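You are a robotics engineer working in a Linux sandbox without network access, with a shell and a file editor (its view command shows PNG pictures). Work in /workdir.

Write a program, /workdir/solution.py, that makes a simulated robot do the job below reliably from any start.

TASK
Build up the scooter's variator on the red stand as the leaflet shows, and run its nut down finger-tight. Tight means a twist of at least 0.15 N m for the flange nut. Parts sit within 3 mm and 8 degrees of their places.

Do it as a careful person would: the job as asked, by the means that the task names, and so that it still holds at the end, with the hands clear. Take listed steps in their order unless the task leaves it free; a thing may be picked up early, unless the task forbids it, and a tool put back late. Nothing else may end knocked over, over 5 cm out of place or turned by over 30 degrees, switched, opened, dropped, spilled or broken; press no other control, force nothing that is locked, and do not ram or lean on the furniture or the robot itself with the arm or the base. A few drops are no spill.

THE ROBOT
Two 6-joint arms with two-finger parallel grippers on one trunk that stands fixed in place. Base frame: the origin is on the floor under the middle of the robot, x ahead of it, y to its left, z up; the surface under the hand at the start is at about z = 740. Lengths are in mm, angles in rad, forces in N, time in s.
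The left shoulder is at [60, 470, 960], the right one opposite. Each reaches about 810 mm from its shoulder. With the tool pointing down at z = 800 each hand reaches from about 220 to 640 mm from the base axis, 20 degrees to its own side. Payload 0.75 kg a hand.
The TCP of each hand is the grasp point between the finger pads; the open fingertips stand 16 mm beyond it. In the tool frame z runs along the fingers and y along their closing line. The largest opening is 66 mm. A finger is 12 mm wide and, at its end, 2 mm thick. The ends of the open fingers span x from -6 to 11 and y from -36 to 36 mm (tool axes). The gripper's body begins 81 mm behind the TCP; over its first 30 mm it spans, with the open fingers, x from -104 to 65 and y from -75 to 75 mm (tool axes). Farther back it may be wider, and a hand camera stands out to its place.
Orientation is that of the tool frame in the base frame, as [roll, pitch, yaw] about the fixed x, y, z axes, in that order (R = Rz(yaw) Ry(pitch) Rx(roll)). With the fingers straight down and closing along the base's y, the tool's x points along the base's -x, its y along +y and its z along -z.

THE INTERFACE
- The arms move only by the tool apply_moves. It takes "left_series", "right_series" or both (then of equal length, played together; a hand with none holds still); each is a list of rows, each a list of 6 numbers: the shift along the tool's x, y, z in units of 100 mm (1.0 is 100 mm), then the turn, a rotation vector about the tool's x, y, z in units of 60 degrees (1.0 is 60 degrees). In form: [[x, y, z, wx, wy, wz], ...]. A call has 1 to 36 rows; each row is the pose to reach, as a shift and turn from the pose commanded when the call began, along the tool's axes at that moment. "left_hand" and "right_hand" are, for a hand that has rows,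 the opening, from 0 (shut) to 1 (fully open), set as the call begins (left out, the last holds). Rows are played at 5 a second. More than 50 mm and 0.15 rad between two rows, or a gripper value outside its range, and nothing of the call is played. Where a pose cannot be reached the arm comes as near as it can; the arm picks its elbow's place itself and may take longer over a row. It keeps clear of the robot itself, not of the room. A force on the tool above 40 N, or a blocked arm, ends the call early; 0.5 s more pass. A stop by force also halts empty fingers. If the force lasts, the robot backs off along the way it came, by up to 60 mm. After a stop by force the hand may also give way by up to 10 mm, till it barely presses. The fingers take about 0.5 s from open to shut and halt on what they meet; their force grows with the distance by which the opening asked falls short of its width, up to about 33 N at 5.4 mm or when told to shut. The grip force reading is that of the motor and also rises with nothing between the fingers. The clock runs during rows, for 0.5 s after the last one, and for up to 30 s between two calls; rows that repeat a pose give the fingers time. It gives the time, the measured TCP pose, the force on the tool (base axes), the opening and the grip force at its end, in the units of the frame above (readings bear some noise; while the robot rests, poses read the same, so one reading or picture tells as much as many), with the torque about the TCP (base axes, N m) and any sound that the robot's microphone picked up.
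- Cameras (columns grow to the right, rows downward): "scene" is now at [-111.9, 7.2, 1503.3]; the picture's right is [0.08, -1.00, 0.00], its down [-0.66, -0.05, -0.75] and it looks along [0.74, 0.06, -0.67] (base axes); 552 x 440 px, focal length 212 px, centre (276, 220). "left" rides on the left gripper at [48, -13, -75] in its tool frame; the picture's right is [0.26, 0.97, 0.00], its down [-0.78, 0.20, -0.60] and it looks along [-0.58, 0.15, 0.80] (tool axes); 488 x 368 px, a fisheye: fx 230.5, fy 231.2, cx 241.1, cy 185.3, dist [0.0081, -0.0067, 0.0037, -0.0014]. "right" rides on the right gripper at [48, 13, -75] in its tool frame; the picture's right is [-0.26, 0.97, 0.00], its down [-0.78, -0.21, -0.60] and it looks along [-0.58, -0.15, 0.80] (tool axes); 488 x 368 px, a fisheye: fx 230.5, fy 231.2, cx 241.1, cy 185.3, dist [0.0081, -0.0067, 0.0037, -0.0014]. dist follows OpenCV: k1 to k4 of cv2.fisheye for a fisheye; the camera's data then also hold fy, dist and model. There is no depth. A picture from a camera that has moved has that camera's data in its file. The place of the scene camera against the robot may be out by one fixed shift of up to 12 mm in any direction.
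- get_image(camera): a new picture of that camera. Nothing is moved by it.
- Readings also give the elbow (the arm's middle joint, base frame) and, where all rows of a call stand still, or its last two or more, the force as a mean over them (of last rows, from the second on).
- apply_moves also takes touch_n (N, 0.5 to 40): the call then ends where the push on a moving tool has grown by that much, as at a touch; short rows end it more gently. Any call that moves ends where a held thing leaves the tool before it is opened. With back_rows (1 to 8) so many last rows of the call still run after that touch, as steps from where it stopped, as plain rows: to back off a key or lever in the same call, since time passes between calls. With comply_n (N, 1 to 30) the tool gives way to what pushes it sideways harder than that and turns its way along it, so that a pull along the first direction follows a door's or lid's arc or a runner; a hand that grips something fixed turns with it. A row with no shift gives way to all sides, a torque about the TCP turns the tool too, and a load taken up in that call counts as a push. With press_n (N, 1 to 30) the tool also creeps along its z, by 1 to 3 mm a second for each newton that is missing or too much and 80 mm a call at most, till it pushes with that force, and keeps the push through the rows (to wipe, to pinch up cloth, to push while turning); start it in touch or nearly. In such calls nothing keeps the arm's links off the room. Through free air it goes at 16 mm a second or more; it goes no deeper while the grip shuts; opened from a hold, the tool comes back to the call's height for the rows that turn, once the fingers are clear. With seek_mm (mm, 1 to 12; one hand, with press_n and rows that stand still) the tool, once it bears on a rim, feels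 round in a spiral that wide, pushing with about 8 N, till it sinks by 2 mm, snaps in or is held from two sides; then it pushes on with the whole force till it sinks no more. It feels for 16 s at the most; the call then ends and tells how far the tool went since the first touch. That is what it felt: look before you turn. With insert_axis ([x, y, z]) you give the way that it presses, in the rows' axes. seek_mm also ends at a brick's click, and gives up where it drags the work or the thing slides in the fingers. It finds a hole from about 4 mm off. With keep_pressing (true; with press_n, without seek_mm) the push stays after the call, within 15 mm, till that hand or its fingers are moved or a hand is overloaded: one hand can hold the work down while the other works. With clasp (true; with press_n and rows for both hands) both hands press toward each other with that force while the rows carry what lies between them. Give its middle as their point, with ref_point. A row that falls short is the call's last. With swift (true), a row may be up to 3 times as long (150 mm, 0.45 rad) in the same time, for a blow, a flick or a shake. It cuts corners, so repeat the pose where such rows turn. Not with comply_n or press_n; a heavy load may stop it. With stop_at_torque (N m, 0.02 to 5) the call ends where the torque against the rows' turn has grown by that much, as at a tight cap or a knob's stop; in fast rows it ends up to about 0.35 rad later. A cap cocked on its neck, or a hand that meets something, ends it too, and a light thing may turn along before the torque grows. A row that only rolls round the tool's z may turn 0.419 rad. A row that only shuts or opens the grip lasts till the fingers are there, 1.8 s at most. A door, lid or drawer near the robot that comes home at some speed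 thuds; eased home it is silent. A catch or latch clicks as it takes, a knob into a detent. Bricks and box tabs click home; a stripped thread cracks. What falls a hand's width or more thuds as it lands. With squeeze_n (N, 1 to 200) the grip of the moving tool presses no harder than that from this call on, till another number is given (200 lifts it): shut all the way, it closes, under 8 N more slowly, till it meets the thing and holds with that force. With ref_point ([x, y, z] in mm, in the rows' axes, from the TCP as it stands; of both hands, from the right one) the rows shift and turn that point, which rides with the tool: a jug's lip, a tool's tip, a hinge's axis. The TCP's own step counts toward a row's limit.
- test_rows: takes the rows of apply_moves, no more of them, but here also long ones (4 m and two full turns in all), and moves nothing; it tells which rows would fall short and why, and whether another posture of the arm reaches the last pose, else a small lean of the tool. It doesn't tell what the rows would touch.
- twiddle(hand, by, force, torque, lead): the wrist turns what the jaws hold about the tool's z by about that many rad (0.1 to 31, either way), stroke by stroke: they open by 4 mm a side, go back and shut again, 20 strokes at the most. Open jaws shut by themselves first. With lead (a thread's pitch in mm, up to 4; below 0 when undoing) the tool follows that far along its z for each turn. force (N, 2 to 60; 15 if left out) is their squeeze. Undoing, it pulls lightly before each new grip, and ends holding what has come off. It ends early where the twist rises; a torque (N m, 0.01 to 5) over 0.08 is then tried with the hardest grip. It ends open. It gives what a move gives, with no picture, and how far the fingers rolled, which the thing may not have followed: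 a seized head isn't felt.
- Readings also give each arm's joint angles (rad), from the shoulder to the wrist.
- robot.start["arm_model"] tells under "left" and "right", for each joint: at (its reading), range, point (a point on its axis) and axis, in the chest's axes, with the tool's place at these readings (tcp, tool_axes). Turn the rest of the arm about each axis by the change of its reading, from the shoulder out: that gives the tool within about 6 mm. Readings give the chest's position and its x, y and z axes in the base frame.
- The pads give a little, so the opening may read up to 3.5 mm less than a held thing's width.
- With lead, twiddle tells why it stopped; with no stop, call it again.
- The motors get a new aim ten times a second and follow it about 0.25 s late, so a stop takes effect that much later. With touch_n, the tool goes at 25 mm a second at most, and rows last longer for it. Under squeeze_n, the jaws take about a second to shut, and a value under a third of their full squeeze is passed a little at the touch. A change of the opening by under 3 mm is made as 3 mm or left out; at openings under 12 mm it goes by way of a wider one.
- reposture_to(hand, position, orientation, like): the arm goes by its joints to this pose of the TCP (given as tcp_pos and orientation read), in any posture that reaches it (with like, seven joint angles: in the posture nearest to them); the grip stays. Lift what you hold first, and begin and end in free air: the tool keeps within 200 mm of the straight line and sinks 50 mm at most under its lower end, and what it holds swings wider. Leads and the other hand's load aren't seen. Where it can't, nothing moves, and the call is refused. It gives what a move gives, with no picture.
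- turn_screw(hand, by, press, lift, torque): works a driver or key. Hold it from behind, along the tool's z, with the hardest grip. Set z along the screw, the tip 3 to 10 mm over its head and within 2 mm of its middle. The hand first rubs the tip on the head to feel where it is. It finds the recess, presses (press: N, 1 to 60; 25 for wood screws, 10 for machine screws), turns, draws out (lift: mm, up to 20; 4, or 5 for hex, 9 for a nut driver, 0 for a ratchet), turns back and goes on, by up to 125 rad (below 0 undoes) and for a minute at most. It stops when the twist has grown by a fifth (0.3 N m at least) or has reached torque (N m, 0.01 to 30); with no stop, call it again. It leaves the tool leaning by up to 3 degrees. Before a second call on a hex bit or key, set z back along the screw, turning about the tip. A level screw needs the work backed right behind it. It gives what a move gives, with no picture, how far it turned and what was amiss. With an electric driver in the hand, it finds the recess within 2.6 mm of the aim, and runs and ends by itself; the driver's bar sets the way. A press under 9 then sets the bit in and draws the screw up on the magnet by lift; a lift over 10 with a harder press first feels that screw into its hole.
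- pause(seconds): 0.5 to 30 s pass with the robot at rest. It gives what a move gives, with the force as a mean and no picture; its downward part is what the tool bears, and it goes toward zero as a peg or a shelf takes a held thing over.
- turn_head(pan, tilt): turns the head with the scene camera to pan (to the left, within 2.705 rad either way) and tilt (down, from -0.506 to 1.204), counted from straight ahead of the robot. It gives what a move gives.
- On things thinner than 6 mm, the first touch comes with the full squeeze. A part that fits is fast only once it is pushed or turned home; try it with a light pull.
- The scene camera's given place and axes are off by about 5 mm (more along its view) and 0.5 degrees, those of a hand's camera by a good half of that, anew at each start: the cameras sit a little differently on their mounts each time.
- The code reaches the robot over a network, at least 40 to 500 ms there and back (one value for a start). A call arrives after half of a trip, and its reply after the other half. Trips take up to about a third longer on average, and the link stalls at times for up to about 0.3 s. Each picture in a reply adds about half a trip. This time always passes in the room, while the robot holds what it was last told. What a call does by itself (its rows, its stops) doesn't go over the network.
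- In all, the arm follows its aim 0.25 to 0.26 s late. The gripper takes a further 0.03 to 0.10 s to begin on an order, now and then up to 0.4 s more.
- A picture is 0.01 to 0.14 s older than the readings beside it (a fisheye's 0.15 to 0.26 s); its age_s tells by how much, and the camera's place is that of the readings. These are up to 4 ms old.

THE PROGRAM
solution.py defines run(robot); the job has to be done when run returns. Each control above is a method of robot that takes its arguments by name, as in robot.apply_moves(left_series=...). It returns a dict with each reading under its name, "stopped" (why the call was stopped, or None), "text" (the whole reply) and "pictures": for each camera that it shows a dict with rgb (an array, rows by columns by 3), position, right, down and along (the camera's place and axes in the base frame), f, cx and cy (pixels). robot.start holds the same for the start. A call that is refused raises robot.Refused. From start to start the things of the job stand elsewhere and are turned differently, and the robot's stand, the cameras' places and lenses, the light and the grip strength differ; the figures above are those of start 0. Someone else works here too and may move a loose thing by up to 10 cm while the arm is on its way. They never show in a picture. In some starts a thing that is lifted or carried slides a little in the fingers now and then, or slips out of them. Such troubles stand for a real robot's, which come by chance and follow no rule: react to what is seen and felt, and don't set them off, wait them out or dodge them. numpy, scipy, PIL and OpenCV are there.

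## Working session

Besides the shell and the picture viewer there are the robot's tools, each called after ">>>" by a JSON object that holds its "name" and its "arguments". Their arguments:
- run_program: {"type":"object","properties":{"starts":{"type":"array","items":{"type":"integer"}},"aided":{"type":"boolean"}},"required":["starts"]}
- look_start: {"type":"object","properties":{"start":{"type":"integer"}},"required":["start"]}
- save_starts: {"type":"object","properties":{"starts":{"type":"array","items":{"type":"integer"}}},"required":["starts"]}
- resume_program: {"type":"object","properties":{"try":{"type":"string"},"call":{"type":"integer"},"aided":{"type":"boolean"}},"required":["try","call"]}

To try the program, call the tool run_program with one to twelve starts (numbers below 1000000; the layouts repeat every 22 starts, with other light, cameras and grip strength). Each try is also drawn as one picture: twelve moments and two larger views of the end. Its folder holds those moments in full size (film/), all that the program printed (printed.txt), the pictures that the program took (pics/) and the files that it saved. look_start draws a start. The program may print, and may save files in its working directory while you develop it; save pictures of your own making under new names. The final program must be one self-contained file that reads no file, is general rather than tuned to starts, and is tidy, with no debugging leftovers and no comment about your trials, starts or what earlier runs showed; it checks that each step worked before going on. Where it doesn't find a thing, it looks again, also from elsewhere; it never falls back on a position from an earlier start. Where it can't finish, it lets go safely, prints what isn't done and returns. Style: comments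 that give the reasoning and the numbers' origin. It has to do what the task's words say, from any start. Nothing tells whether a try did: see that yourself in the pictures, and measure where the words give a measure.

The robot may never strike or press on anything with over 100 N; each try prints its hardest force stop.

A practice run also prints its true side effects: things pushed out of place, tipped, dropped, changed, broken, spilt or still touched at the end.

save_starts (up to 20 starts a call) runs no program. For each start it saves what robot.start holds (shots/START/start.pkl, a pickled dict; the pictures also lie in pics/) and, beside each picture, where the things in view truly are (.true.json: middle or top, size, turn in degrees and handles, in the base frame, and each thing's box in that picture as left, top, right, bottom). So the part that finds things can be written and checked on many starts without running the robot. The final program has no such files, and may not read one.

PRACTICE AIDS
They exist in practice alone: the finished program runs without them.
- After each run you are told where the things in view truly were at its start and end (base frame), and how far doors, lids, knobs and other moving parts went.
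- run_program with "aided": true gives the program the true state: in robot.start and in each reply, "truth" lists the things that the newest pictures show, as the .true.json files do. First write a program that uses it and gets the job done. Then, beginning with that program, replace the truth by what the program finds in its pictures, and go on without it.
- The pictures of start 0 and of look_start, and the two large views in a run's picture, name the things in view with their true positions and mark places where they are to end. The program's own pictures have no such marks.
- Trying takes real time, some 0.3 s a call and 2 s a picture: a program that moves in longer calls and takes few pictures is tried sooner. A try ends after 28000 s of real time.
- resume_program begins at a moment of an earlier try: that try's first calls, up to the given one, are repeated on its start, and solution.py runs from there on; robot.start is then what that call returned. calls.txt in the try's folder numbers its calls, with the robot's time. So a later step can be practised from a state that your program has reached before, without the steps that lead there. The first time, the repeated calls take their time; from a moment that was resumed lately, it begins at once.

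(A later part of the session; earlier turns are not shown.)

```bash
cd /workdir && cat src/i_grasp.py
```

```text
# ---------------------------------------------------------------- choosing grasps

PAD = np.array([3.0, 0, 11])  # the spot of the pads that is laid on a part (tool frame)
# Where each part belongs, in the stand's frame.
SEATS = {"boss": [shift(z=33)],
         "roller": [T @ shift(33.7, 0, 41) @ rx(PI / 2) for T in CHANNELS],
         "plate": [T @ shift(z=59) for T in RIBS],
         "slide": [T @ shift(50, 0, 57.3) for T in RIBS],
         "nut": [shift(z=72)]}
# How far the tool may lean (degrees) as it builds a part in, and how high over the seat it starts.
LEAN = {"boss": 21, "roller": 36, "plate": 11, "slide": 11, "nut": 3}
ENTRY = {"boss": 78, "roller": 30, "plate": 38, "slide": 18, "nut": 25}


def lean(T):
    return np.arccos(np.clip(-T[2, 2], -1, 1)) / DEG


def pinches(kind):
    """Closing direction, point between the pads, width, and whether it serves to build in."""
    x, y, z = np.eye(3)
    across = ring(1, 0, 24)[:12]
    return {"boss": [(a, h * z, 22, h != 0) for a in across for h in (12, 0, -12)],
            "roller": [(z, 0 * z, 15, True)] + [(a, 0 * z, 20, False) for a in across],
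            "plate": [(a, 3.5 * z, 30, True) for a in across],
            "nut": [(a, 2.2 * z, 19, True) for a in across[2::4]]
            + [(a, 2.2 * z, 21.8, False) for a in across[::4]],
            "slide": [(y, 5 * z, 20, True), (x, 2 * z, 12, False), (z, 0 * z, 18.8, False)],
            "stand": [(a, 50 * z, 12, False) for a in across]}[kind]


class Grasp:
    """The tool's pose T in the part's frame, and the part's width there."""

    def __init__(self, T, width, builds, rough=False):
        self.T, self.width, self.builds, self.rough = T, width, builds, rough
        self.seen = False  # whether the last picture showed the part in the fingers that way

    def holds(self, opening):
        """Whether fingers that halted at this opening have the part; the pads give up to 3.5 mm."""
        return (8 if self.rough else self.width - 4.5) < opening < self.width + 2.5

    def moved(self, T):
        return Grasp(self.T @ T, self.width, self.builds, self.rough)


@functools.lru_cache(None)
def grasps(kind):
    found = []
    for closing, point, width, builds in pinches(kind):
        first = -UP if closing[2] == 0 else np.array([1.0, 0, 0])
        for y, angle in itertools.product((closing, -closing), range(0, 360, 5)):
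            T = pose(point, np.c_[np.cross(y, first), y, first]) @ ry(angle * DEG)
            # The nut has to lie on the tool's axis, which is what the wrist turns about.
            T = T @ pose(-PAD * [kind != "nut", 1, 1])
            # The boss is built in by the end that is nearer to the hand.
            found.append(Grasp(T, width, builds and (kind != "boss" or T[2, 2] * point[2] < 0)))
    return found


def rough_grasps(kind, T):
    """Grasps that take no notice of a part's faces: good enough to bring it to a better place."""
    corners = SHAPES[kind].corners @ T[:3, :3].T
    found = []
    for yaw, slant, angle in itertools.product(range(0, 360, 15), (0, -14, 14), range(-50, 51, 10)):
        R = rz(yaw * DEG) @ rx(slant * DEG) @ ry(angle * DEG) @ DOWN
        width = np.ptp(corners @ R[:3, 1])
        if width < 45:
            found.append(Grasp(inv(T) @ pose(T[:3, 3]) @ R @ pose(-PAD), width, False, True))
    return found


def turns_needed(kind, up):
    """How many quarter turns a part with this direction up is from the way it goes in."""
    if SYMMETRY[kind] == 0:
        up = np.array([norm(up[:2]), 0, abs(up[2])])
    return max(RESTS[kind], key=lambda rest: unit(rest[0]) @ up)[1] if kind != "nut" else \
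        round(np.arccos(np.clip(up[2], -1, 1)) / (PI / 2))


def posture_cost(arm, T, lift):
    """The awkwardness of a tool pose that is also needed so much higher; inf if out of reach."""
    q = arm.joints(T, 0.03)
    if q is None or arm.joints(shift(z=lift) @ T) is None:
        return np.inf
    wrist = T[:3, 3] - WRIST * T[:3, 2]
    if norm((wrist - SHOULDER[arm.hand])[:2]) < 190:  # the arm would fold onto itself
        return np.inf
    spare = np.minimum(q - LOWEST, HIGHEST - q)
    return 40 * np.maximum(0.3 - spare, 0).sum() + 1.5 * abs(q[5])


def room_cost(room):
    """Under 2.5 mm of room costs more and more; a little less than none is a mere brush."""
    return 3 * max(2.5 - room, 0) ** 2 if room > -4 else np.inf


class Planner:
    """Chooses how to take a part, and where it then goes: to its seat, or to a better place."""

    def __init__(self, bench, arms):
        self.bench, self.arms = bench, arms
        self.shunned = []  # places where a part could not be set down

    def free_seats(self, kind):
        return [T for T in SEATS[kind]
                if all(norm((T - taken)[:3, 3]) > 15 for taken in self.bench.seats(kind))]

    def seating(self, arm, kind, grasp, solids):
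        """The cost of building a part in with this grasp, and its best pose on the stand."""
        options = []
        for seat, spin in itertools.product(self.free_seats(kind), lookalikes(kind)):
            T = self.bench.stand @ seat @ spin @ grasp.T
            if lean(T) < LEAN[kind]:
                cost = posture_cost(arm, T, ENTRY[kind]) + 0.5 * lean(T)
                options.append((cost, seat @ spin, T))
        best = np.inf, None
        for cost, seat, T in sorted(options, key=lambda option: option[0]):
            if cost >= best[0]:
                break
            cost += room_cost(self.bench.clearance(shift(z=2.5) @ T, grasp.width + 4, solids))
            best = min(best, (cost, seat), key=lambda option: option[0])
        return best

    def spots(self, arm, part, keep_clear=()):
        """Bare places on the mat where the hand has room and reaches down upright, best first."""
        size = SHAPES[part.kind].radius
        others = [(T[:2, 3], 95 if shape is STAND else shape.radius)
                  for shape, T in self.bench.solids(part)[len(self.bench.fixtures):]]
        others += [(p, 95) for p in keep_clear] + [(p, 10) for p in self.shunned]
        found = []
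        for x, y in itertools.product(range(290, 480, 15), range(120, 470, 15)):
            p = np.array([x, arm.side * y, TABLE])
            if norm((p - SHOULDER[arm.hand])[:2]) < 530 and x - size > 245 \
                    and self.bench.floor(p + ring(size + 15, 0, 16)).max() == TABLE:
                room = min([norm(p[:2] - other) - r - size for other, r in others] + [70])
                if room > 22:
                    found.append((0.1 * abs(x - 330) + 0.04 * abs(y - 270) - 0.6 * room, p))
        found.sort(key=lambda item: item[0])
        apart = []
        for _, p in found:
            if len(apart) < 5 and all(norm(p - other) > 40 for other in apart):
                apart.append(p)
        return apart

    def layings(self, kind, grasp):
        """Attitudes in which this grasp can set a part down: cost, turns left, attitude."""
        closing, approach = grasp.T[:3, 1], grasp.T[:3, 2]
        ups = [unit(up) for up, _ in RESTS[kind]]
        if kind in ("boss", "roller", "nut"):  # these lie on any side
            side = np.cross(closing, UP) if abs(closing[2]) < 0.7 else approach * [1, 1, 0]
            ups = [UP, -UP, unit(side), -unit(side)]
        for up in ups:
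            if abs(up @ closing) < 0.26 and up @ approach < -0.45:
                R = upright(up)
                angle = lean(R @ grasp.T)
                # Let go up to 12 degrees askew, a part rights itself, and the hand leans less.
                for less in (0, 6, 12) if angle > 25 else (0,):
                    tipped = turn(unit(np.cross((R @ grasp.T)[:3, 2], -UP)) * less * DEG) @ R
                    yield 0.3 * angle + 0.6 * less, turns_needed(kind, up), tipped

    def laying(self, arm, part, grasp, spots, solids):
        """The cost of setting a part down with this grasp, and its best pose on the mat."""
        best = np.inf, None
        for cost, turns, R in sorted(self.layings(part.kind, grasp), key=lambda o: o[0] + 100 * o[1]):
            height = UP * foot(SHAPES[part.kind], R)
            for (rank, p), yaw in itertools.product(enumerate(spots), range(0, 360, 20)):
                T = pose(p + height) @ rz(yaw * DEG) @ R
                total = cost + 100 * turns + 2 * rank
                if total < best[0]:
                    total += posture_cost(arm, T @ grasp.T, 35)
                if total < best[0] and turns == 1 and SYMMETRY[part.kind]:
                    # The grasp that is to stand it up will have to lean in from its top.
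                    onward = pose(T[:3, 3]) @ rz(heading(T[:, 2])) @ ry(50 * DEG) @ DOWN
                    total += sum(min(posture_cost(arm, onward @ rz(a), 30), 20) for a in (0, PI))
                if total < best[0]:
                    total += room_cost(self.bench.clearance(T @ grasp.T, grasp.width + 10, solids))
                best = min(best, (total, T), key=lambda option: option[0])
        return best

    def picks(self, T, choice):
        """The grasps of a part at T that an arm reaches, cheapest first."""
        found = []
        for grasp in choice:
            tool = T @ grasp.T
            slant = np.arcsin(min(abs(tool[2, 1]), 1)) / DEG
            if lean(tool) < 56 and slant < 46:
                for arm in self.arms:
                    cost = posture_cost(arm, tool, 30) + 0.3 * lean(tool) + 0.6 * slant
                    if cost < np.inf and arm.joints(tool @ shift(z=-30)) is not None:
                        found.append((cost, arm, grasp))
        return sorted(found, key=lambda item: item[0])

    def fit_in(self, T, grasp, solids):
        """The cost of getting the fingers round a part, the grasp as it fits, and the opening."""
        best = np.inf, None, None
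        for back, play in itertools.product((0, 1.5, 3), (12, 7)):
            cost = 2.5 * back + 12 - play
            if cost < best[0]:
                shorter = grasp.moved(shift(z=-back))
                cost += room_cost(min(self.bench.clearance(T @ shorter.T @ shift(z=-away),
                                                           grasp.width + play, solids)
                                      for away in (0, 15)))
                best = min(best, (cost, shorter, grasp.width + play), key=lambda option: option[0])
        return best

    def plan(self, part, build=True, keep_clear=()):
        """Arm, grasp, opening, and whether the part can go straight to its seat; or None."""
        kind, solids = part.kind, self.bench.solids(part)
        spots = {arm: self.spots(arm, part, keep_clear) for arm in self.arms}
        best, picks = (np.inf, None), self.picks(part.T, grasps(kind))
        # A detour by the mat costs 60, and 100 more for each turn that is left after it.
        for way, extra in ("direct", 0), ("by the mat", 60), ("rough", 110):
            direct = way == "direct"
            if extra >= best[0] or direct and not (build and turns_needed(kind, part.T[2, :3]) == 0):
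                continue
            if way == "rough":
                picks = self.picks(part.T, rough_grasps(kind, part.T))
            for cost, arm, grasp in picks:
                if direct and not grasp.builds:
                    continue
                cost += extra + 25 * sum(part.like_a_miss(part.T @ grasp.T))
                least = 0 if direct else min(
                    [c + 100 * left for c, left, _ in self.layings(kind, grasp)] + [np.inf])
                if cost + least >= best[0]:
                    continue
                more, grasp, opening = self.fit_in(part.T, grasp, solids)
                if cost + more + least >= best[0]:
                    continue
                if direct:
                    more += self.seating(arm, kind, grasp, solids)[0]
                else:
                    more += self.laying(arm, part, grasp, spots[arm], solids)[0]
                best = min(best, (cost + more, (arm, grasp, opening, direct)), key=lambda o: o[0])
        print("plan %s cost %.0f" % (part.kind, best[0]), best[1] and (best[1][0].hand, round(best[1][1].width, 1), "lean %.0f" % lean(part.T @ best[1][1].T), round(best[1][2]), best[1][3], "rough" * best[1][1].rough))  #D
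        return best[1]
```

```bash
cd /workdir && cat src/j_job.py
```

```text
# ---------------------------------------------------------------- the job

PATIENCE = 3600  # s; the job takes about 1200 s when nothing goes wrong


class Worker:
    """Moves the arms about the bench and keeps the picture of the bench up to date."""

    def __init__(self, robot):
        self.robot = robot
        self.arms = [Arm(robot, hand) for hand in HANDS]
        self.bench = Bench()
        self.planner = Planner(self.bench, self.arms)
        self.sightings, self.stay, self.sweeps = [], 0, 0
        self.carried = None  # the part last taken, with its grasp

    def mind_the_time(self):
        if max(arm.reply["t"] for arm in self.arms) > PATIENCE:
            raise TimeoutError("too much has gone wrong")

    # ------------------------------------------------------------ getting about

    def raised(self, arm, q, z):
        """The posture with the tool at least at height z, drawn in where the reach demands."""
        T = arm.at(q)
        inward = unit((SHOULDER[arm.hand] - T[:3, 3]) * [1, 1, 0])
        for back in range(0, 200, 4):
            higher = arm.joints(pose(inward * back + UP * max(z - T[2, 3], 0)) @ T, -0.07)
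            if higher is not None:
                return higher
        return q

    def route(self, arm, goal, opening):
        """Up, across by the joints and down again, as low as leaves 14 mm of room."""
        solids, opening = self.bench.solids(), max(opening, arm.width)

        def room(q):
            return self.bench.clearance(arm.at(q), opening, solids, arm.held)

        def between(a, b):
            n = int(np.abs((b - a) * [28, 28, 20, 10, 10, 7.5]).max()) + 1  # about 20 mm apart
            return [a + (b - a) * (i + 1) / n for i in range(n)]

        ends = arm.tool[2, 3], arm.at(goal)[2, 3]
        tight = min(room(arm.q), room(goal)) - 1
        best = (-np.inf, None)
        for z in [min(ends)] + list(np.arange(max(ends), max(max(ends), 960) + 1, 20)):
            a, b = self.raised(arm, arm.q, z), self.raised(arm, goal, z)
            lifts, across = between(arm.q, a) + between(b, goal), between(a, b)
            spare = min(min(map(room, across)) - 14, min(map(room, lifts)) - min(tight, 5))
            if spare > best[0]:
                best = spare, [a, b, goal]
            if spare >= 0:
                break
        return best[1]

    def travel(self, arm, T, opening=None):
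        goal = arm.joints(T)
        if goal is None:
            raise Trouble("a pose is out of reach")
        for other in self.arms:
            if other is not arm and norm((other.tool - T)[:2, 3]) < 380:
                self.park(other)
        for _ in range(3):
            if not arm.follow(self.route(arm, goal, opening or 0), opening=opening):
                arm.glide(shift(z=20) @ arm.tool)
            elif norm((arm.tool - T)[:3, 3]) < 25:
                print("   arrived", D6(gap(arm.tool, T))) if norm((arm.tool - T)[:3, 3]) > 6 else None  #D
                return
            print("   short", D6(gap(arm.tool, T)), arm.read, goal)  #D
        raise Trouble("the arm does not get to where it was sent")

    def park(self, arm):
        home = shift(300, arm.side * 440, 960) @ DOWN
        if norm((arm.tool - home)[:3, 3]) > 40:
            arm.follow(self.route(arm, arm.joints(home), 0))

    def viewpoint(self, arm, p, distance, lean=10, swing=0, off=15):
        """A free pose from which p shows, so many degrees from the tool's axis, before the fingers."""
        sight = turn(unit(np.cross(UP, -arm.mount[:3, 3])) * off * DEG)[:3, 2]
        outward = heading(p - SHOULDER[arm.hand])
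        solids = self.bench.solids()
        options = itertools.product((0, 30, 70), range(0, 60, 10), (0, 25, -25, 60, -60))
        for farther, more, aside in sorted(options, key=lambda o: o[0] + o[1] + abs(o[2]) / 2):
            T = rz(outward + (swing + aside) * DEG) @ ry(-(lean + more) * DEG) @ DOWN
            T = pose(p - carry(T, arm.mount[:3, 3] + (distance + farther) * sight)) @ T
            if arm.joints(T, 0.05) is not None and self.bench.clearance(T, 66, solids, arm.held) > 12:
                eye = carry(T, arm.mount[:3, 3])
                sightline = eye + np.outer(np.linspace(0, 1 - 25 / distance, 30), p - eye)
                if self.bench.stand is None or self.bench.from_stud(p) < RIM \
                        or self.bench.room(sightline, np.zeros(30), self.bench.assembly()) > 8:
                    return T
        return None

    def view_of(self, arm, p, distance, **options):
        T = self.viewpoint(arm, p, distance, **options)
        if T is None:
            return None
        self.travel(arm, T, opening=None if arm.held else 66)
        return arm.look()

    # ------------------------------------------------------------ the stand and the calibration

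    def fitted_solids(self):
        return self.bench.assembly()[1:]

    def sight(self, view, search=0.0):
        """The stand's pose as this picture shows it, or None; it also serves the calibration."""
        fit = sight_stand(view, self.bench.stand, self.fitted_solids(), search)
        print("  stand in", view.index, view.arm.hand, "%.2f" % fit.agree, fit.count, D6(gap(fit.T, self.bench.stand)))  #D
        dev_mark(view, "stand", fit.T)  #D
        if fit.agree < 0.55 or fit.count < 120:
            return None
        self.sightings.append(Sighting(view, fit, self.stay))
        return fit.T

    def recalibrate(self):
        self.bench.stand = calibrate(self.arms, self.sightings[:16] + self.sightings[16:][-16:])

    def sweep_bench(self):
        """Pictures of all the bench that the arms can reach, each time from other places."""
        views, n = [], self.sweeps
        self.sweeps += 1
        for arm in self.arms:
            for x, y in (290, 370), (450, 400), (600, 340), (610, 110), (440, 150), (300, 110):
                p = np.array([x + 30 * np.sin(2 * n), arm.side * (y + 40 * np.sin(n)), TABLE])
                views.append(self.view_of(arm, p, 250, lean=5, swing=25 * np.sin(4 * n), off=8))
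            self.park(arm)
        return [view for view in views if view]

    def find_stand(self, views):
        """Find the stand, and calibrate both arms on it."""
        fits = [(discover_stand(Colours(view)), view) for view in views]
        fits = [(fit.agree * min(fit.count / 700, 1), fit.T) for fit, _ in fits if fit]
        print("discover", [(round(s, 2), P6(T)) for s, T in fits])  #D
        if not fits or max(score for score, _ in fits) < 0.4:
            return False
        T = max(fits, key=lambda item: item[0])[1]
        self.bench.stand = shift(T[0, 3], T[1, 3], TABLE) @ rz(heading(T[:, 0]))
        # Views that differ in lean and roll tell the wrist's offsets apart.
        close = []
        for arm in self.arms:
            for distance, lean, swing in (190, 0, 75), (190, 35, 0), (190, 0, -75):
                close.append(self.view_of(arm, carry(self.bench.stand, 45 * UP), distance,
                                          lean=lean, swing=swing, off=5))
            self.park(arm)
        close = self.close_views = [view for view in close if view]
        seen = [(view, self.sight(view, 10 * DEG)) for view in close]
        seen = [(view, T) for view, T in seen if T is not None]
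        if {view.arm for view, _ in seen} != set(self.arms):
            self.sightings.clear()
            return False
        marks = [sum(likeness(view, MARKS, [T @ rz(k * PI / 3)], 0.8)[0] for view, T in seen)
                 for k in range(6)]
        print("marks", np.array(marks))  #D
        for sighting in self.sightings:
            sighting.seen = sighting.seen @ rz(np.argmax(marks) * PI / 3)
        self.recalibrate()
        # With the cameras placed better, the fits are made anew, and in the wide views too.
        self.sightings.clear()
        for view in close + views:
            if norm(view.eye - self.bench.stand[:3, 3]) < 340:
                self.sight(view.place(), 3 * DEG)
        self.recalibrate()
        return True

    # ------------------------------------------------------------ the loose parts

    def take_stock(self, views):
        pictures = [Colours(view.place()) for view in views]
        if not self.bench.fixtures:
            self.bench.find_leaflet(pictures)
        self.bench.chart(pictures)
        for kind in "plate", "boss":
            if not self.bench.seats(kind) and not self.candidates(kind):
                note_steel_part(pictures, self.bench, kind)
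        note_small_parts(pictures, self.bench)
        for colours in pictures:
            forget_missing(colours, self.bench)
        print([(p.kind or p.colour, p.p.round().tolist()) for p in self.bench.parts])  #D

    def get_to_know(self):
        for _ in range(3):
            views = self.sweep_bench()
            for arm in self.arms:
                arm.find_fingers([view for view in views if view.arm is arm])
            if self.find_stand([view.place() for view in views]):
                return self.take_stock(views + self.close_views)
        raise Trouble("the red stand was not found")

    def nearer_arm(self, p):
        return min(self.arms, key=lambda arm: norm((p - SHOULDER[arm.hand])[:2]))

    def examine(self, part):
        """Tell from close by what a part is and how it lies. False if it is not there."""
        self.mind_the_time()
        bench, grey = self.bench, part.colour == "grey"
        kinds = [part.kind] if grey else [kind for kind in COLOUR if COLOUR[kind] == part.colour]
        arm, size = self.nearer_arm(part.p), SHAPES[kinds[0]].radius
        strayed = bench.at_stand(part)
        around, pictures, fits = [], [], []
        for swing in 0, 65, -65:
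            view = self.view_of(arm, part.p, 125 + size, swing=swing)
            if view is None:
                continue
            around.append(Colours(view))
            colours = around[-1].among(bench.assembly())
            spots = [view.on_level(view.pixel(p), part.p[2])
                     for p, _, _ in patches(colours, bench, part.colour, part)]
            spots = [p for p in spots if norm(p - part.p) < size + 14] + [part.p] * (grey and strayed)
            if not spots:
                if pictures or strayed:
                    continue
                break
            pictures.append(colours)
            found = recognise(colours, kinds, min(spots, key=lambda p: norm(p - part.p)), bench)
            fits += distinct(found + ([track(colours, part.kind, part.T)] if part.kind else []), 4)
            if len(pictures) > 1:
                fits = [cross_check(pictures, fit) for fit in fits]
            fits = distinct(fits, 4)
            print("  examine", view.index, [(f.kind, "%.2f" % f.score, P6(f.T)) for f in fits[:2]])  #D
            dev_mark(view, fits[0].kind, fits[0].T, "%.2f" % fits[0].score)  #D
            lead = fits[0].score - max([fit.score for fit in fits[1:]] + [0])
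            # Steel mirrors, and near a board's edge the height is open: both need two pictures.
            plain = not grey and not strayed and len(bench.floors(part.p, size + 3)) == 1
            if (fits[0].score > 0.45 and lead > 0.04 if len(pictures) > 1 else
                    fits[0].score > 0.6 and lead > 0.1 and plain):
                break
        bench.parts.remove(part)
        fit = fits[0] if fits else None
        if fit and any(norm((fit.T - T)[:3, 3]) < 5 for _, T in bench.assembly()):
            fit = None  # that one is built in already
        # A coloured thing that keeps showing badly is still there, so the best guess has to do.
        if fit and fit.score > (0.25 if grey or part.failures < 2 else 0.08):
            part.kind, part.T = fit.kind, resting(pictures[-1].view, fit, bench)
            # The same thing may have been listed twice, from two sides.
            bench.parts = [other for other in bench.parts if other.colour != part.colour
                           or norm((other.p - part.p)[:2]) > 11] + [part]
        elif grey:
            bench.decoys.append(part.p)
        elif fit and part.failures < 2:
            part.kind, part.failures = None, part.failures + 1
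            bench.parts.append(part)
        for colours in around:
            forget_missing(colours, bench)
        note_small_parts(around[-1:], bench)
        return part in bench.parts and part.kind is not None

    def check_hold(self, arm, kind, grasp):
        """Measure how the part sits in the fingers now. Returns the picture that showed it."""
        view = arm.look()
        view.held = None
        colours, shape, expected = Colours(view.place()), SHAPES[kind], view.tool @ inv(grasp.T)
        # Faces that lie flat on the pads leave a part free only to slide and to swing between them.
        prior = spread((2.5, 0.8, 2.5), 10 if grasp.rough else (0.8, 10, 0.8), view.tool)

        def best(starts):
            return max((refit(colours, kind, T, prior, (5, 4, 3, 3, 2, 2)) for T in starts),
                       key=lambda fit: fit.score)

        fit = best([expected, sweep(view, shape, expected, 0.05, 1.5)[0]])
        if fit.score < 0.45:  # it may have slid along the pads, or swung between them
            moves = [shift(x, 0, z) @ pose(PAD) @ ry(angle * DEG) @ pose(-PAD)
                     for x in (-4, 0, 4) for z in (0, 5) for angle in (-20, 0, 20)]
            slid = best([view.tool @ move @ inv(grasp.T) for move in moves])
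            fit = slid if slid.score > fit.score + 0.1 else fit
        print("  hold", view.index, "w %.1f" % arm.width, "%.2f %.2f %d" % (fit.score, fit.agree, fit.count), D6(gap(inv(view.tool) @ fit.T, inv(grasp.T))))  #D
        dev_mark(view, kind, fit.T, "hold %.2f" % fit.score)  #D
        grasp.seen = fit.score > 0.3
        if grasp.seen:
            grasp.T = inv(fit.T) @ view.tool
        arm.held = view.held = shape, inv(grasp.T)
        return view.place()

    def take(self, part, arm, grasp, opening):
        """Pick a part up. False if it was no longer where it had been seen, or did not come."""
        lift = max(ENTRY[part.kind] * (self.bench.from_stud(part.p) < RIM), 30)
        self.travel(arm, part.T @ grasp.T @ shift(z=-30), opening)
        colours = Colours(arm.look()).among(self.bench.assembly())
        fit = track(colours, part.kind, part.T)
        print("  pre-grasp", colours.view.index, "%.2f" % fit.score, D6(gap(fit.T, part.T)))  #D
        dev_mark(colours.view, part.kind, fit.T, "pre %.2f" % fit.score)  #D
        if fit.score > 0.3:
            part.T = fit.T
        elif part.failures < 2:  # a part that stays put but shows badly is taken all the same
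            return False
        T = part.T @ grasp.T
        for back in 14, 0:
            arm.glide(T @ shift(z=-back), spacing=5)
            arm.settle(T @ shift(z=-back))
        print("  at grasp", D6(gap(inv(T) @ arm.tool, np.eye(4))))  #D
        # Closing draws the part to the middle, but leaves it as it lay in the other directions.
        off = inv(T) @ arm.tool
        grasp.T = grasp.T @ shift(off[0, 3], 0, off[2, 3])
        arm.grip(0)
        if grasp.holds(arm.width):
            arm.glide(shift(z=lift) @ T, spacing=6)
            if grasp.holds(arm.width):
                self.bench.parts.remove(part)
                self.carried = part, grasp
                self.check_hold(arm, part.kind, grasp)
                return True
            if arm.width > 4:
                arm.glide(shift(z=3) @ T, spacing=6, free=False)
        print(f"the {part.kind} is not in the fingers as planned")
        part.misses.append(T)
        self.let_go(arm, max(opening, arm.width + 6))
        return False

    def let_go(self, arm, opening, away=30):
        arm.held = None
        arm.grip(opening)
        arm.withdraw(arm.tool @ shift(z=-away))

    def lay(self, arm, keep_clear=()):
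        """Set the held part down on the mat, as near to the way it goes in as can be."""
        part, grasp = self.carried
        spots, solids = self.planner.spots(arm, part, keep_clear), self.bench.solids()
        T = self.planner.laying(arm, part, grasp, spots, solids)[1]
        if not spots:
            raise Trouble(f"there is no place to put the {part.kind}")
        if T is None:  # it sits askew in the fingers, and has to settle as it will
            T = pose(spots[0]) @ DOWN @ inv(grasp.T)
            T = shift(z=max(foot(SHAPES[part.kind], T) + TABLE - T[2, 3], 17)) @ T
        self.planner.shunned.append(T[:2, 3])  # till the place has proved good
        self.travel(arm, shift(z=22) @ T @ grasp.T)
        self.check_hold(arm, part.kind, grasp)
        arm.glide(shift(z=3) @ T @ grasp.T, spacing=5)
        arm.press(2, 7)
        part.T, part.laid = arm.tool @ inv(grasp.T), part.laid + 1
        part.failures, part.misses = 0, []
        if part.p[2] - foot(SHAPES[part.kind], part.T) > TABLE + 12:
            raise Trouble(f"the {part.kind} does not get down to the mat")
        self.planner.shunned.pop()
        print("  laid", P6(part.T), "foot %.1f" % (part.p[2] - foot(SHAPES[part.kind], part.T)), "lean %.0f" % lean(arm.tool))  #D
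        self.let_go(arm, arm.width + 10)
        self.bench.parts.append(part)

    def clear_away(self, part, keep_clear):
        """Move a part that is in the way to a free place."""
        if part in self.bench.parts and self.examine(part):
            plan = self.planner.plan(part, False, keep_clear)
            if plan and self.take(part, *plan[:3]):
                self.lay(plan[0], keep_clear)
            else:
                part.failures += 1

    def candidates(self, kind):
        found = [part for part in self.bench.parts
                 if part.kind == kind or part.kind is None and part.colour == COLOUR[kind]]
        return sorted(found, key=lambda part: (part.failures, self.bench.from_stud(part.p) > RIM,
                                               -part.laid, part.kind is None, part.p[0]))

    def fetch(self, kind):
        """Get a part into a hand, held so that it can be built in. Returns arm and grasp."""
        for _ in range(16):
            if not self.candidates(kind):
                raise Trouble(f"no {kind} is in sight")
            part = self.candidates(kind)[0]
            if not self.examine(part) or part.kind != kind:
                continue
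            plan = self.planner.plan(part)
            if plan and self.take(part, *plan[:3]):
                arm, grasp, _, direct = plan
                cost = self.planner.seating(arm, kind, grasp, self.bench.solids())[0]
                if direct and cost < np.inf and (grasp.seen or part.laid > 2):
                    return arm, grasp
                self.lay(arm)
                continue
            part.failures += 1
            if plan is None and part.failures > 3:
                break
            if plan is None and part.failures > 1:  # its neighbours may leave the fingers no room
                for other in [other for other in self.bench.parts if other is not part]:
                    if norm(other.p - part.p) < other.solid[0].radius + part.solid[0].radius + 25:
                        self.clear_away(other, [part.p[:2]])
        raise Trouble(f"the {kind} could not be picked up")
```

```bash
cd /workdir && cat src/k_steps.py
```

```text
STEPS = {"boss": 1, "roller": 6, "plate": 1, "slide": 3, "nut": 1}  # as on the leaflet
COVERS = {"plate": "roller", "slide": "plate", "nut": "slide"}  # what each step builds upon
# The least score of a fit that shows a part in its seat; the bare pulley's edges give up to 0.35.
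SURE = {"boss": 0.42, "roller": 0.34, "plate": 0.52, "slide": 0.34}
# Where a part is tried in turn (tool x and y, mm). The camera judges x worst, along its view.
SEARCH = (0, 0), (0, 0), (1.8, 0), (-1.8, 0), (0, 1.6), (0, -1.6), (3.5, 0), (-3.5, 0)
SKIRT = STAND.points[np.linalg.norm(STAND.points[:, :2], axis=1) > 61][::3]  # foot and rim


class Fitter(Worker):
    """Builds the variator."""

    goal = None  # the place chosen for the stand
    checked = None  # the kind of part last seen to be all in place

    # ------------------------------------------------------------ bringing the stand near

    def track_of(self, start, goal):
        """The points that the stand's skirt passes on the straight way between two places."""
        ways = np.linspace(start, goal, 14) - self.bench.stand[:2, 3]
        return np.concatenate([carry(shift(*way) @ self.bench.stand, SKIRT) for way in ways])

    def board_room(self, start, goal):
        gaps = ndimage.distance_transform_edt(self.bench.heights == TABLE) * CELL
        cells = np.round((self.track_of(start, goal)[:, :2] - GRID[0, 0]) / CELL).astype(int).clip(0)
        return np.percentile(gaps[cells[:, 0], cells[:, 1]], 0.3)

    def working_place(self):
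        """Where both arms reach all round the stud with the hand upright, clear of the boards.

        The slides go in farthest out and have to be upright, so their side is favoured.
        """
        side = np.sign(sum(part.p[1] for part in self.candidates("slide")))
        places = [np.array([x, y], float) for x in (335, 345, 355, 365) for y in range(-30, 31, 6)]
        return min(places, key=lambda p: abs(p[0] - 338) / 10 + abs(p[1] - 18 * side) / 5
                   - min(self.board_room(p, p), 10))

    def next_stop(self):
        """The working place, or a place beside it where a board's corner bars the straight way."""
        here = self.bench.stand[:2, 3]
        if here[0] < self.goal[0] + 25:
            return self.goal
        return min((self.goal + (0, aside) for aside in range(-96, 97, 8)),
                   key=lambda p: abs(p[1] - self.goal[1]) - 10 * min(self.board_room(here, p), 15))

    def stud_grasp(self, goal):
        """An arm and a grasp low on the stud that hold for the whole way to goal."""
        here, solids = self.bench.stand, self.bench.solids()
        move = shift(*(goal - here[:2, 3]) * 1.15)
        best = np.inf, None, None
        for cost, arm, grasp in self.planner.picks(here, grasps("stand")):
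            T = here @ grasp.T
            # Pulled across the pads the round stud creeps out, so a pad's face should push it.
            across = norm(np.cross(T[:3, 1], unit(move[:3, 3])))
            cost += posture_cost(arm, move @ T, 30) + 100 * across ** 2
            if cost < best[0]:
                cost += room_cost(self.bench.clearance(T, 28, solids) - 1)
                best = min(best, (cost, arm, T), key=lambda option: option[0])
        return best[1:]

    def drag(self, goal):
        arm, T = self.stud_grasp(goal)
        if arm is None:
            raise Trouble("the stand is out of reach")
        print("drag", arm.hand, goal, "lean %.0f" % lean(T))  #D
        G = inv(self.bench.stand) @ T
        self.travel(arm, T @ shift(z=-55), 28)
        seen = self.sight(arm.look(), 2 * DEG)
        if seen is None:
            return
        T = seen @ G
        for back in 25, 0:
            arm.glide(T @ shift(z=-back), spacing=6)
            arm.settle(T @ shift(z=-back), 1.5)
        arm.grip(0)
        start, way = arm.tool, np.r_[goal - seen[:2, 3], 0]
        # The stand takes some 13 N to slide. The arm gives under that, most of all round its
        # shoulder, so the aim runs ahead by a lead that is corrected after each leg.
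        outward = unit((start[:3, 3] - SHOULDER[arm.hand]) * [1, 1, 0])
        lead, last = 22 * unit(way) - 14 * (unit(way) @ outward) * outward + 2 * UP, start
        for gone in [*np.arange(15, norm(way) - 10, 35), norm(way)]:
            if not 7 < arm.width < 14:
                break
            aim = pose(gone * unit(way) + lead) @ start
            arm.follow(arm.line(aim, last, spacing=6), free=False)
            behind = (gone * unit(way) - (arm.tool - start)[:3, 3]) * [1, 1, 0]
            print("  drag behind", behind, arm.reply[arm.hand + "_wrist_force"], D6(gap(arm.tool, start)))  #D
            if arm.reply["stopped"] or norm(behind) > 22:  # something is in the way
                break
            lead, last = lead + 0.7 * behind, aim
        arm.command_known = False  # anchoring the command anew takes the strain off the arm
        self.bench.stand = pose((arm.tool - start)[:3, 3] * [1, 1, 0]) @ self.bench.stand
        self.let_go(arm, 30, 60)

    def seek_stand(self, view):
        """The best fit of a stand that may have gone some way and turned."""
        known, screens = self.bench.stand, self.fitted_solids()
        fit = sight_stand(view, known, screens, 10 * DEG)
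        if fit.agree > 0.75:
            return fit
        fits = [sight_stand(view, known @ rz(a * DEG), screens, 10 * DEG)
                for a in (-32, -16, 16, 32)]
        anew = discover_stand(Colours(view))
        if anew:
            T = max((anew.T @ rz(k * PI / 3) for k in range(6)), key=lambda T:
                    likeness(view, MARKS, [T], 0.8)[0] - 0.15 * norm(gap(T, known)[3:]))
            fits.append(sight_stand(view, T, screens, 2 * DEG))
        return max([fit] + fits, key=lambda fit: fit.agree)

    def relocate_stand(self):
        """Find the stand again after it has moved. False if it does not show."""
        self.stay += 1
        for distance in 175, 260, 330:
            for arm in sorted(self.arms, key=lambda arm: norm((arm.tool - self.bench.stand)[:3, 3])):
                view = self.view_of(arm, carry(self.bench.stand, 45 * UP), distance, off=8)
                if view is None:
                    continue
                fit = self.seek_stand(view)
                known, self.bench.stand = self.bench.stand, fit.T
                if fit.agree > 0.55 and self.sight(view) is not None:
                    self.recalibrate()
                    return True
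                self.bench.stand = known
        return False

    def bring_stand_near(self):
        """No hand reaches down upright over the stand where it is put, so slide it nearer."""
        if self.goal is None:
            self.goal = self.working_place()
        for _ in range(8):
            # Once parts are in, a little creeping under the pushes is let pass.
            if self.bench.from_stud(np.r_[self.goal, 0]) < (25 if self.bench.fitted else 11):
                return
            stop = self.next_stop()
            track = self.track_of(self.bench.stand[:2, 3], stop)
            blocking = [part for part in self.bench.parts
                        if part.failures < 3 and self.bench.from_stud(part.p) > RIM
                        and part.solid[0].distance(carry(inv(part.T), track)).min() < 10]
            print("goal", self.goal, stop, "blocking", [(p.kind, p.p.round()) for p in blocking])  #D
            for part in blocking:
                self.clear_away(part, [self.goal, stop])
            if not blocking:
                self.drag(stop)
                if not self.relocate_stand():
                    raise Trouble("the red stand was lost from sight")
        raise Trouble("the stand could not be brought within reach")

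    # ------------------------------------------------------------ looking at the work

    def stand_in(self, view):
        """The stand's pose as a hand close over it sees it; what is hidden is taken as known."""
        bench, behind = self.bench, copy.copy(view)
        behind.screens = view.screens + self.fitted_solids()
        prior = spread((2, 2, 1), (0.3, 0.3, 0.6))
        fit = fit_edges([behind], STAND, bench.stand, prior, (5, 4, 3, 2, 2))
        if fit.agree < 0.7:
            found = sweep(behind, STAND, bench.stand, 2.5 * DEG)[0]
            starts = [pose(view.on_level(view.pixel(found[:3, 3]), TABLE), bench.stand[:3, :3])]
            starts += [pose(aside) @ bench.stand for aside in ring(3.5, 0, 6)]
            other = max((fit_edges([behind], STAND, T, spread((3, 3, 1), (0.3, 0.3, 2)))
                         for T in starts), key=lambda fit: fit.agree)
            fit = other if other.agree > fit.agree + 0.1 else fit
        print("  stand in", view.index, view.arm.hand, "%.2f" % fit.agree, fit.count, D6(gap(fit.T, bench.stand)))  #D
        dev_mark(view, "stand", fit.T)  #D
        if fit.agree < 0.4 and fit.count > 40:
            raise Trouble("the stand is no longer where it was")
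        # The stand creeps when it is pushed. The first 1.5 mm may as well be the arm's own error.
        d = gap(fit.T, bench.stand) * [1, 1, 0, 0, 0, 1]
        crept = 1 - 1.5 / max(norm(d[:2]), 1.5) if fit.agree > 0.7 else 0
        bench.stand = nudge(bench.stand, d * max(0.5 * min(fit.count / 400, 1), crept))
        return fit.T

    def work_picture(self, view):
        """A picture of the stand, placed by the stand itself so that the arm's errors drop out."""
        seen = self.stand_in(view)
        view, move = copy.copy(view), self.bench.stand @ inv(seen)
        view.T, view.screens = move @ view.T, [(shape, move @ T) for shape, T in view.screens]
        return Colours(view), self.bench.stand

    def measure(self, kind, seat, pictures):
        """The fit of a part at its seat, and its pose in the stand's frame."""
        others = [(STAND, np.eye(4))] + [(SHAPES[other], T) for other, T in self.bench.fitted
                                         if T is not seat]
        placed = []
        for colours, stand in pictures:
            placed.append(colours.among([]))
            view = placed[-1].view
            view.T = inv(stand) @ view.T
            view.screens = [(shape, inv(stand) @ T) for shape, T in view.screens] + others
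        fits = []
        # A wide search may catch on the edges beside a part, so it has to be clearly better.
        for prior, spans, doubt in ((spread(1.2, 4), (3, 3, 2, 2), 0),
                                    (spread(2.5, 6), (6, 5, 4, 3, 3, 2, 2), 0.03)):
            fit = fit_edges([colours.view for colours in placed], SHAPES[kind], seat, prior, spans)
            each = [refit(colours, kind, fit.T, spread(0.5, 1), (2, 2)) for colours in placed]
            fit.score = np.average([one.score for one in each],
                                   weights=[one.count + 1 for one in each]) - doubt
            fits.append(fit)
        fit = max(fits, key=lambda fit: fit.score)
        for colours, one in zip(placed, each):  #D
            dev_mark(colours.view, kind, fit.T, "seat %.2f" % one.score)  #D
        return fit

    def sits_well(self, kind, seat, fit):
        """The task allows 3 mm and 8 degrees; the plate must also leave room for the slides."""
        off = gap(inv(seat) @ fit.T, np.eye(4))
        angles = off[3:5] if kind in ("boss", "roller", "nut") else off[3:]
        print("  seat", kind, "%.2f %.2f %d" % (fit.score, fit.agree, fit.count), P6(fit.T), D6(off))  #D
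        return (fit.score > SURE[kind] and np.abs(off[:3]).max() < 2.8
                and norm(angles) < (2 if kind == "plate" else 6.5) * DEG)

    def inspect(self, arm, kind, seats):
        """Check some seats from two sides, or from four when in doubt. True if all is well.

        A part that does not sit well is listed as loose again, so that it is built in anew.
        """
        bench, pictures = self.bench, []
        middle = np.mean([seat[:3, 3] for seat in seats], 0)
        for tilt, swings in (22, (-55, 45)), (0, (-130, 110)):  # slanting views tell the height
            for swing in swings:
                view = self.view_of(arm, carry(bench.stand, middle), 145, lean=tilt, swing=swing, off=8)
                if view is not None:
                    pictures.append(self.work_picture(view))
            fits = [(seat, self.measure(kind, seat, pictures)) for seat in seats if pictures]
            wrong = [(seat, fit) for seat, fit in fits if not self.sits_well(kind, seat, fit)]
            if not wrong:
                self.checked = kind if len(seats) == STEPS[kind] else None
                return True
        self.checked = None
        for seat, fit in wrong:
            print(f"a {kind} does not sit well")
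            bench.fitted = [item for item in bench.fitted if item[1] is not seat]
            if fit.score > SURE[kind]:
                bench.parts.append(Part(COLOUR[kind], bench.stand @ fit.T, kind))
        note_small_parts([colours for colours, _ in pictures], bench)
        return False

    # ------------------------------------------------------------ building in

    def aim(self, arm, kind, grasp, seat):
        """The tool's pose with the held part in its seat, from one picture of both."""
        place = self.stand_in(self.check_hold(arm, kind, grasp)) @ seat
        T = place @ grasp.T
        if kind == "nut" and lean(T) < 8:  # the wrist turns it, so the hand has to be upright
            T = pose(place[:3, 3]) @ upright(-T[:3, 2]) @ pose(-place[:3, 3]) @ T
        if arm.joints(T, -0.05) is None or lean(T) > LEAN[kind] + 8:
            raise Trouble(f"the {kind} has turned in the fingers")
        return T

    def height(self, arm, T):
        return (arm.tool - T)[2, 3]

    def check_down(self, arm, kind, T, mm):
        print("  down", D6(gap(arm.tool, T)), arm.reply[arm.hand + "_wrist_force"])  #D
        if abs(self.height(arm, T)) > mm:
            raise Trouble(f"the {kind} does not come to rest at the height of its seat")

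    def feel_in(self, arm, kind, grasp, seat, top, coax=None):
        """Lower a part into the opening that it meets at this height over its seat.

        Where it lands on the rim, it is lifted, measured again and tried a little aside.
        Returns the tool's pose with the part in its seat.
        """
        for aside in [(x, y) for x, y in SEARCH if kind != "roller" or x == 0]:
            T = self.aim(arm, kind, grasp, seat) @ shift(*aside)
            sunk = top - 4.5
            if kind == "roller":  # the fingertips, too thick for the channel, stop on its walls
                sunk = max(5.2, TABLE + WALLS - carry(T, TIPS)[:, 2].min() + 2)
            arm.glide(shift(z=top + 4) @ T, spacing=3)
            arm.settle(shift(z=top + 4) @ T, 0.9)
            over = gap(arm.tool, T)  #D
            arm.glide(shift(z=sunk - 3.5) @ T, spacing=2.5, free=False)
            print("  feel", aside, "over", D6(over), "then", D6(gap(arm.tool, T)), "top %.1f" % top, arm.reply[arm.hand + "_wrist_force"])  #D
            if coax and self.height(arm, T) > sunk - 1.5:
                coax()
                print("  coaxed", (arm.tool - T)[:3, 3])  #D
            if self.height(arm, T) < sunk:
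                return T
            arm.glide(shift(z=top + 10) @ T)
        raise Trouble(f"the {kind} does not go in")

    def thread_on(self, arm, kind, grasp, seat, coax=None):
        top = STUD_TOP + foot(SHAPES[kind], seat) - seat[2, 3]
        return self.feel_in(arm, kind, grasp, seat, top, coax)

    def fit_boss(self, arm, grasp, seat):
        T = self.thread_on(arm, "boss", grasp, seat)
        # The fingertips stay over the pulley's hub (40 mm high); the boss slides the rest.
        tips = carry(T, TIPS)[:, 2].mean() - TABLE
        arm.glide(shift(z=max(44 - tips, 3)) @ T, spacing=5, free=False)
        self.check_down(arm, "boss", T, 20)

    def fit_roller(self, arm, grasp, seat):
        # Its underside meets the top of the channel's walls 7 mm over the seat.
        self.feel_in(arm, "roller", grasp, seat, 7)

    def fit_plate(self, arm, grasp, seat):
        T = self.thread_on(arm, "plate", grasp, seat)
        arm.glide(shift(z=10) @ T, spacing=4, free=False)
        # More of the stand shows from here, to turn the notches onto the ribs by.
        T = self.aim(arm, "plate", grasp, seat)
        arm.glide(shift(z=5) @ T, spacing=3, free=False)
        arm.glide(T, spacing=3, free=False)
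        self.check_down(arm, "plate", T, 8)

    def fit_slide(self, arm, grasp, seat):
        # Its lower end meets the top of the rib 9 mm over the seat.
        T = self.feel_in(arm, "slide", grasp, seat, 9, lambda: arm.press(6, 6))
        arm.press(10, 10)
        self.check_down(arm, "slide", T, 9)  # the pads slip on by up to 5 mm once it is home

    def fit_nut(self, arm, grasp, seat):
        def twirl():
            """Turned to and fro under a light push, the nut finds the stud's plain tip."""
            first = -1.4 * np.sign(arm.read[5])
            for angle in first, -first:
                arm.roll(angle, 0.1, press_n=4, stop_at_torque=0.2)

        self.thread_on(arm, "nut", grasp, seat, twirl)
        arm.roll(2 * PI, 0.1, press_n=4, stop_at_torque=0.2)

    def build_in(self, kind):
        arm, grasp = self.fetch(kind)
        seat = self.planner.seating(arm, kind, grasp, self.bench.solids())[1]
        self.travel(arm, shift(z=ENTRY[kind]) @ self.bench.stand @ seat @ grasp.T)
        getattr(self, "fit_" + kind)(arm, grasp, seat)
        self.bench.fitted.append((kind, seat))
        if kind == "nut":
            return
        arm.held = None
        arm.grip(grasp.width + (5 if kind == "roller" else 8))
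        arm.withdraw(shift(z=40) @ arm.tool @ shift(z=-10))
        self.inspect(arm, kind, [seat])

    # ------------------------------------------------------------ running the nut down

    def nut_in(self, arm, height):
        """The nut's pose as the open hand round it sees it, and its height: the old, if unclear."""
        view = arm.look()
        stand, colours = self.stand_in(view), Colours(view)
        flats = heading((inv(stand) @ view.tool)[:, 0])
        fit = max((refit(colours, "nut", stand @ shift(z=z) @ rz(flats + angle * DEG),
                         spread((0.4, 0.4, 3), (1, 1, 10)))
                   for z in range(73, 86, 3) for angle in (-20, 0, 20)), key=lambda fit: fit.score)
        T = inv(stand) @ fit.T
        print("  nut %.2f" % fit.score, P6(T))  #D
        dev_mark(view, "nut", fit.T)  #D
        height = T[2, 3] if fit.score > 0.5 else height
        return pose(carry(stand, height * UP)) @ rz(heading(fit.T[:, 0])), height

    def grip_nut(self, arm, nut, aside):
        """Shut the fingers on two flats, their tips 1.5 mm over the flange, the wrist wound back."""
        holds = [nut @ rz(k * PI / 3) @ DOWN @ shift(-aside, 0, -13.2) for k in range(6)]
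        holds = [T for T in holds if arm.joints(T, 0.05) is not None]
        if not holds:
            raise Trouble("the nut is out of reach")
        T = min(holds, key=lambda T: arm.joints(T)[5])
        arm.follow([arm.joints(T)])
        arm.settle(T)
        arm.grip(0)
        if arm.width < 14:  # the bare stud is 12 mm thick
            self.bench.fitted.pop()
            raise Trouble("the nut is not on the stud")

    def run_nut_down(self):
        """Stroke by stroke of the wrist, 1.25 mm a turn, till it has twice stopped on the twist."""
        top = self.bench.stand @ shift(z=95)
        arm = min(self.arms, key=lambda arm: norm((arm.tool - top)[:3, 3]))
        arm.held, stops, stopped, height = None, 0, False, 80
        if norm((arm.tool - top)[:2, 3]) > 8:
            for above in 25, 0:
                self.travel(arm, shift(z=above) @ pose(top[:3, 3]) @ DOWN, 44)
        for _ in range(20):
            arm.grip(34)
            nut, height = self.nut_in(arm, height)
            # The nut's middle is 79 mm up where the thread takes it, and 72 mm on the hub.
            stops += stopped and height < 75.5
            if stops == 2:
                return self.let_go(arm, 40, 70)
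            if stopped:  # a slow short stroke asks for more; past 0.5 rad the pads would jump
                self.grip_nut(arm, nut, 2)
                arm.roll(0.4, 0.02, stop_at_torque=0.28)
            else:
                self.grip_nut(arm, nut, 0)
                arm.roll(2 * PI, 0.1, stop_at_torque=0.18, **{"press_n": 4} if height > 78.5 else {})
            stopped = "torque" in (arm.reply["stopped"] or "")
            print("  stroke", "q5 %.2f" % arm.read[5], "w %.1f" % arm.width, arm.reply[arm.hand + "_torque"], stopped)  #D
            if stopped and height > 77:  # it binds far from home: ease it, never force it
                arm.roll(-1.5, 0.1)
                stopped = False
        raise Trouble("the nut does not get tight")

    # ------------------------------------------------------------ the whole job

    def rise(self):
        """Lift the hands straight out of whatever they are at."""
        for arm in self.arms:
            if not arm.held and arm.width < 30:
                arm.grip(arm.width + 6)
            arm.withdraw(arm.at(self.raised(arm, arm.q, TABLE + 150)))

    def search_stand(self):
        """Pictures of the stand from all round; a missing steel part may have fallen onto it."""
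        bench = self.bench
        views = [self.view_of(arm, carry(bench.stand, 30 * UP), 200, swing=swing, off=12)
                 for arm in self.arms for swing in (-60, 60)]
        views = [view for view in views if view]
        for kind in "boss", "plate":
            if not bench.seats(kind) and not self.candidates(kind):
                fit = rummage([Colours(view) for view in views], bench, kind)
                [dev_mark(view, kind, fit.T, "rummage %.2f" % fit.score) for view in views]  #D
                if fit.score > SURE[kind]:
                    bench.parts.append(Part("grey", levelled(kind, fit.T), kind))
        return views

    def recover(self):
        """After a mishap nothing is taken as known: empty the hands and look at all again."""
        self.checked = None
        self.rise()
        if not self.relocate_stand():
            print("the red stand does not show clearly; something may be lying on it")
        for arm in self.arms:
            if arm.held:
                self.lay(arm)
        self.take_stock(self.search_stand() + self.sweep_bench())

    def left(self):
        return [kind for kind, count in STEPS.items() if len(self.bench.seats(kind)) < count]

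    def take_a_step(self):
        """Build in the next part, unless something else has to come first."""
        bench, kind = self.bench, self.left()[0]
        for part in bench.parts:
            if part.colour == "grey" and bench.at_stand(part) and part.failures < 3:
                return self.clear_away(part, [])
        # Each part was checked as it went in, but a later one may have jogged it.
        below = COVERS.get(kind, self.checked)
        if below != self.checked:
            return self.inspect(self.nearer_arm(bench.stand[:3, 3]), below, bench.seats(below))
        self.bring_stand_near()
        self.build_in(kind)
        dev_save(self, "%s%d" % (kind, len(bench.seats(kind)))) if kind != "nut" else None  #D

    def assemble(self):
        upset = False
        for _ in range(60):
            self.mind_the_time()
            try:
                if upset:
                    self.recover()
                upset = False
                if not self.left():
                    return self.run_nut_down()
                self.take_a_step()
            except (Trouble, self.robot.Refused) as trouble:
                print(trouble)
                upset = True
        raise Trouble("too much has gone wrong")

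    def stand_back(self):
        self.rise()
        for arm in self.arms:
            if arm.held:
                self.lay(arm)
            self.park(arm)


def run(robot):
    robot = Counter(robot)  #D
    fitter = Fitter(robot)
    try:
        fitter.get_to_know()
        dev_save(fitter, "survey")  #D
        fitter.assemble()
        print("the variator is built and its nut is tight")
    except Exception as error:
        __import__("traceback").print_exc()  #D
        print(f"stopping: {error}")
        print("not done: " + ", ".join(fitter.left() + ["tightening the nut"]))
    try:
        fitter.stand_back()
    except Exception as error:
        print(f"the hands could not be drawn back: {error}")
    dev_dump()  #D
```

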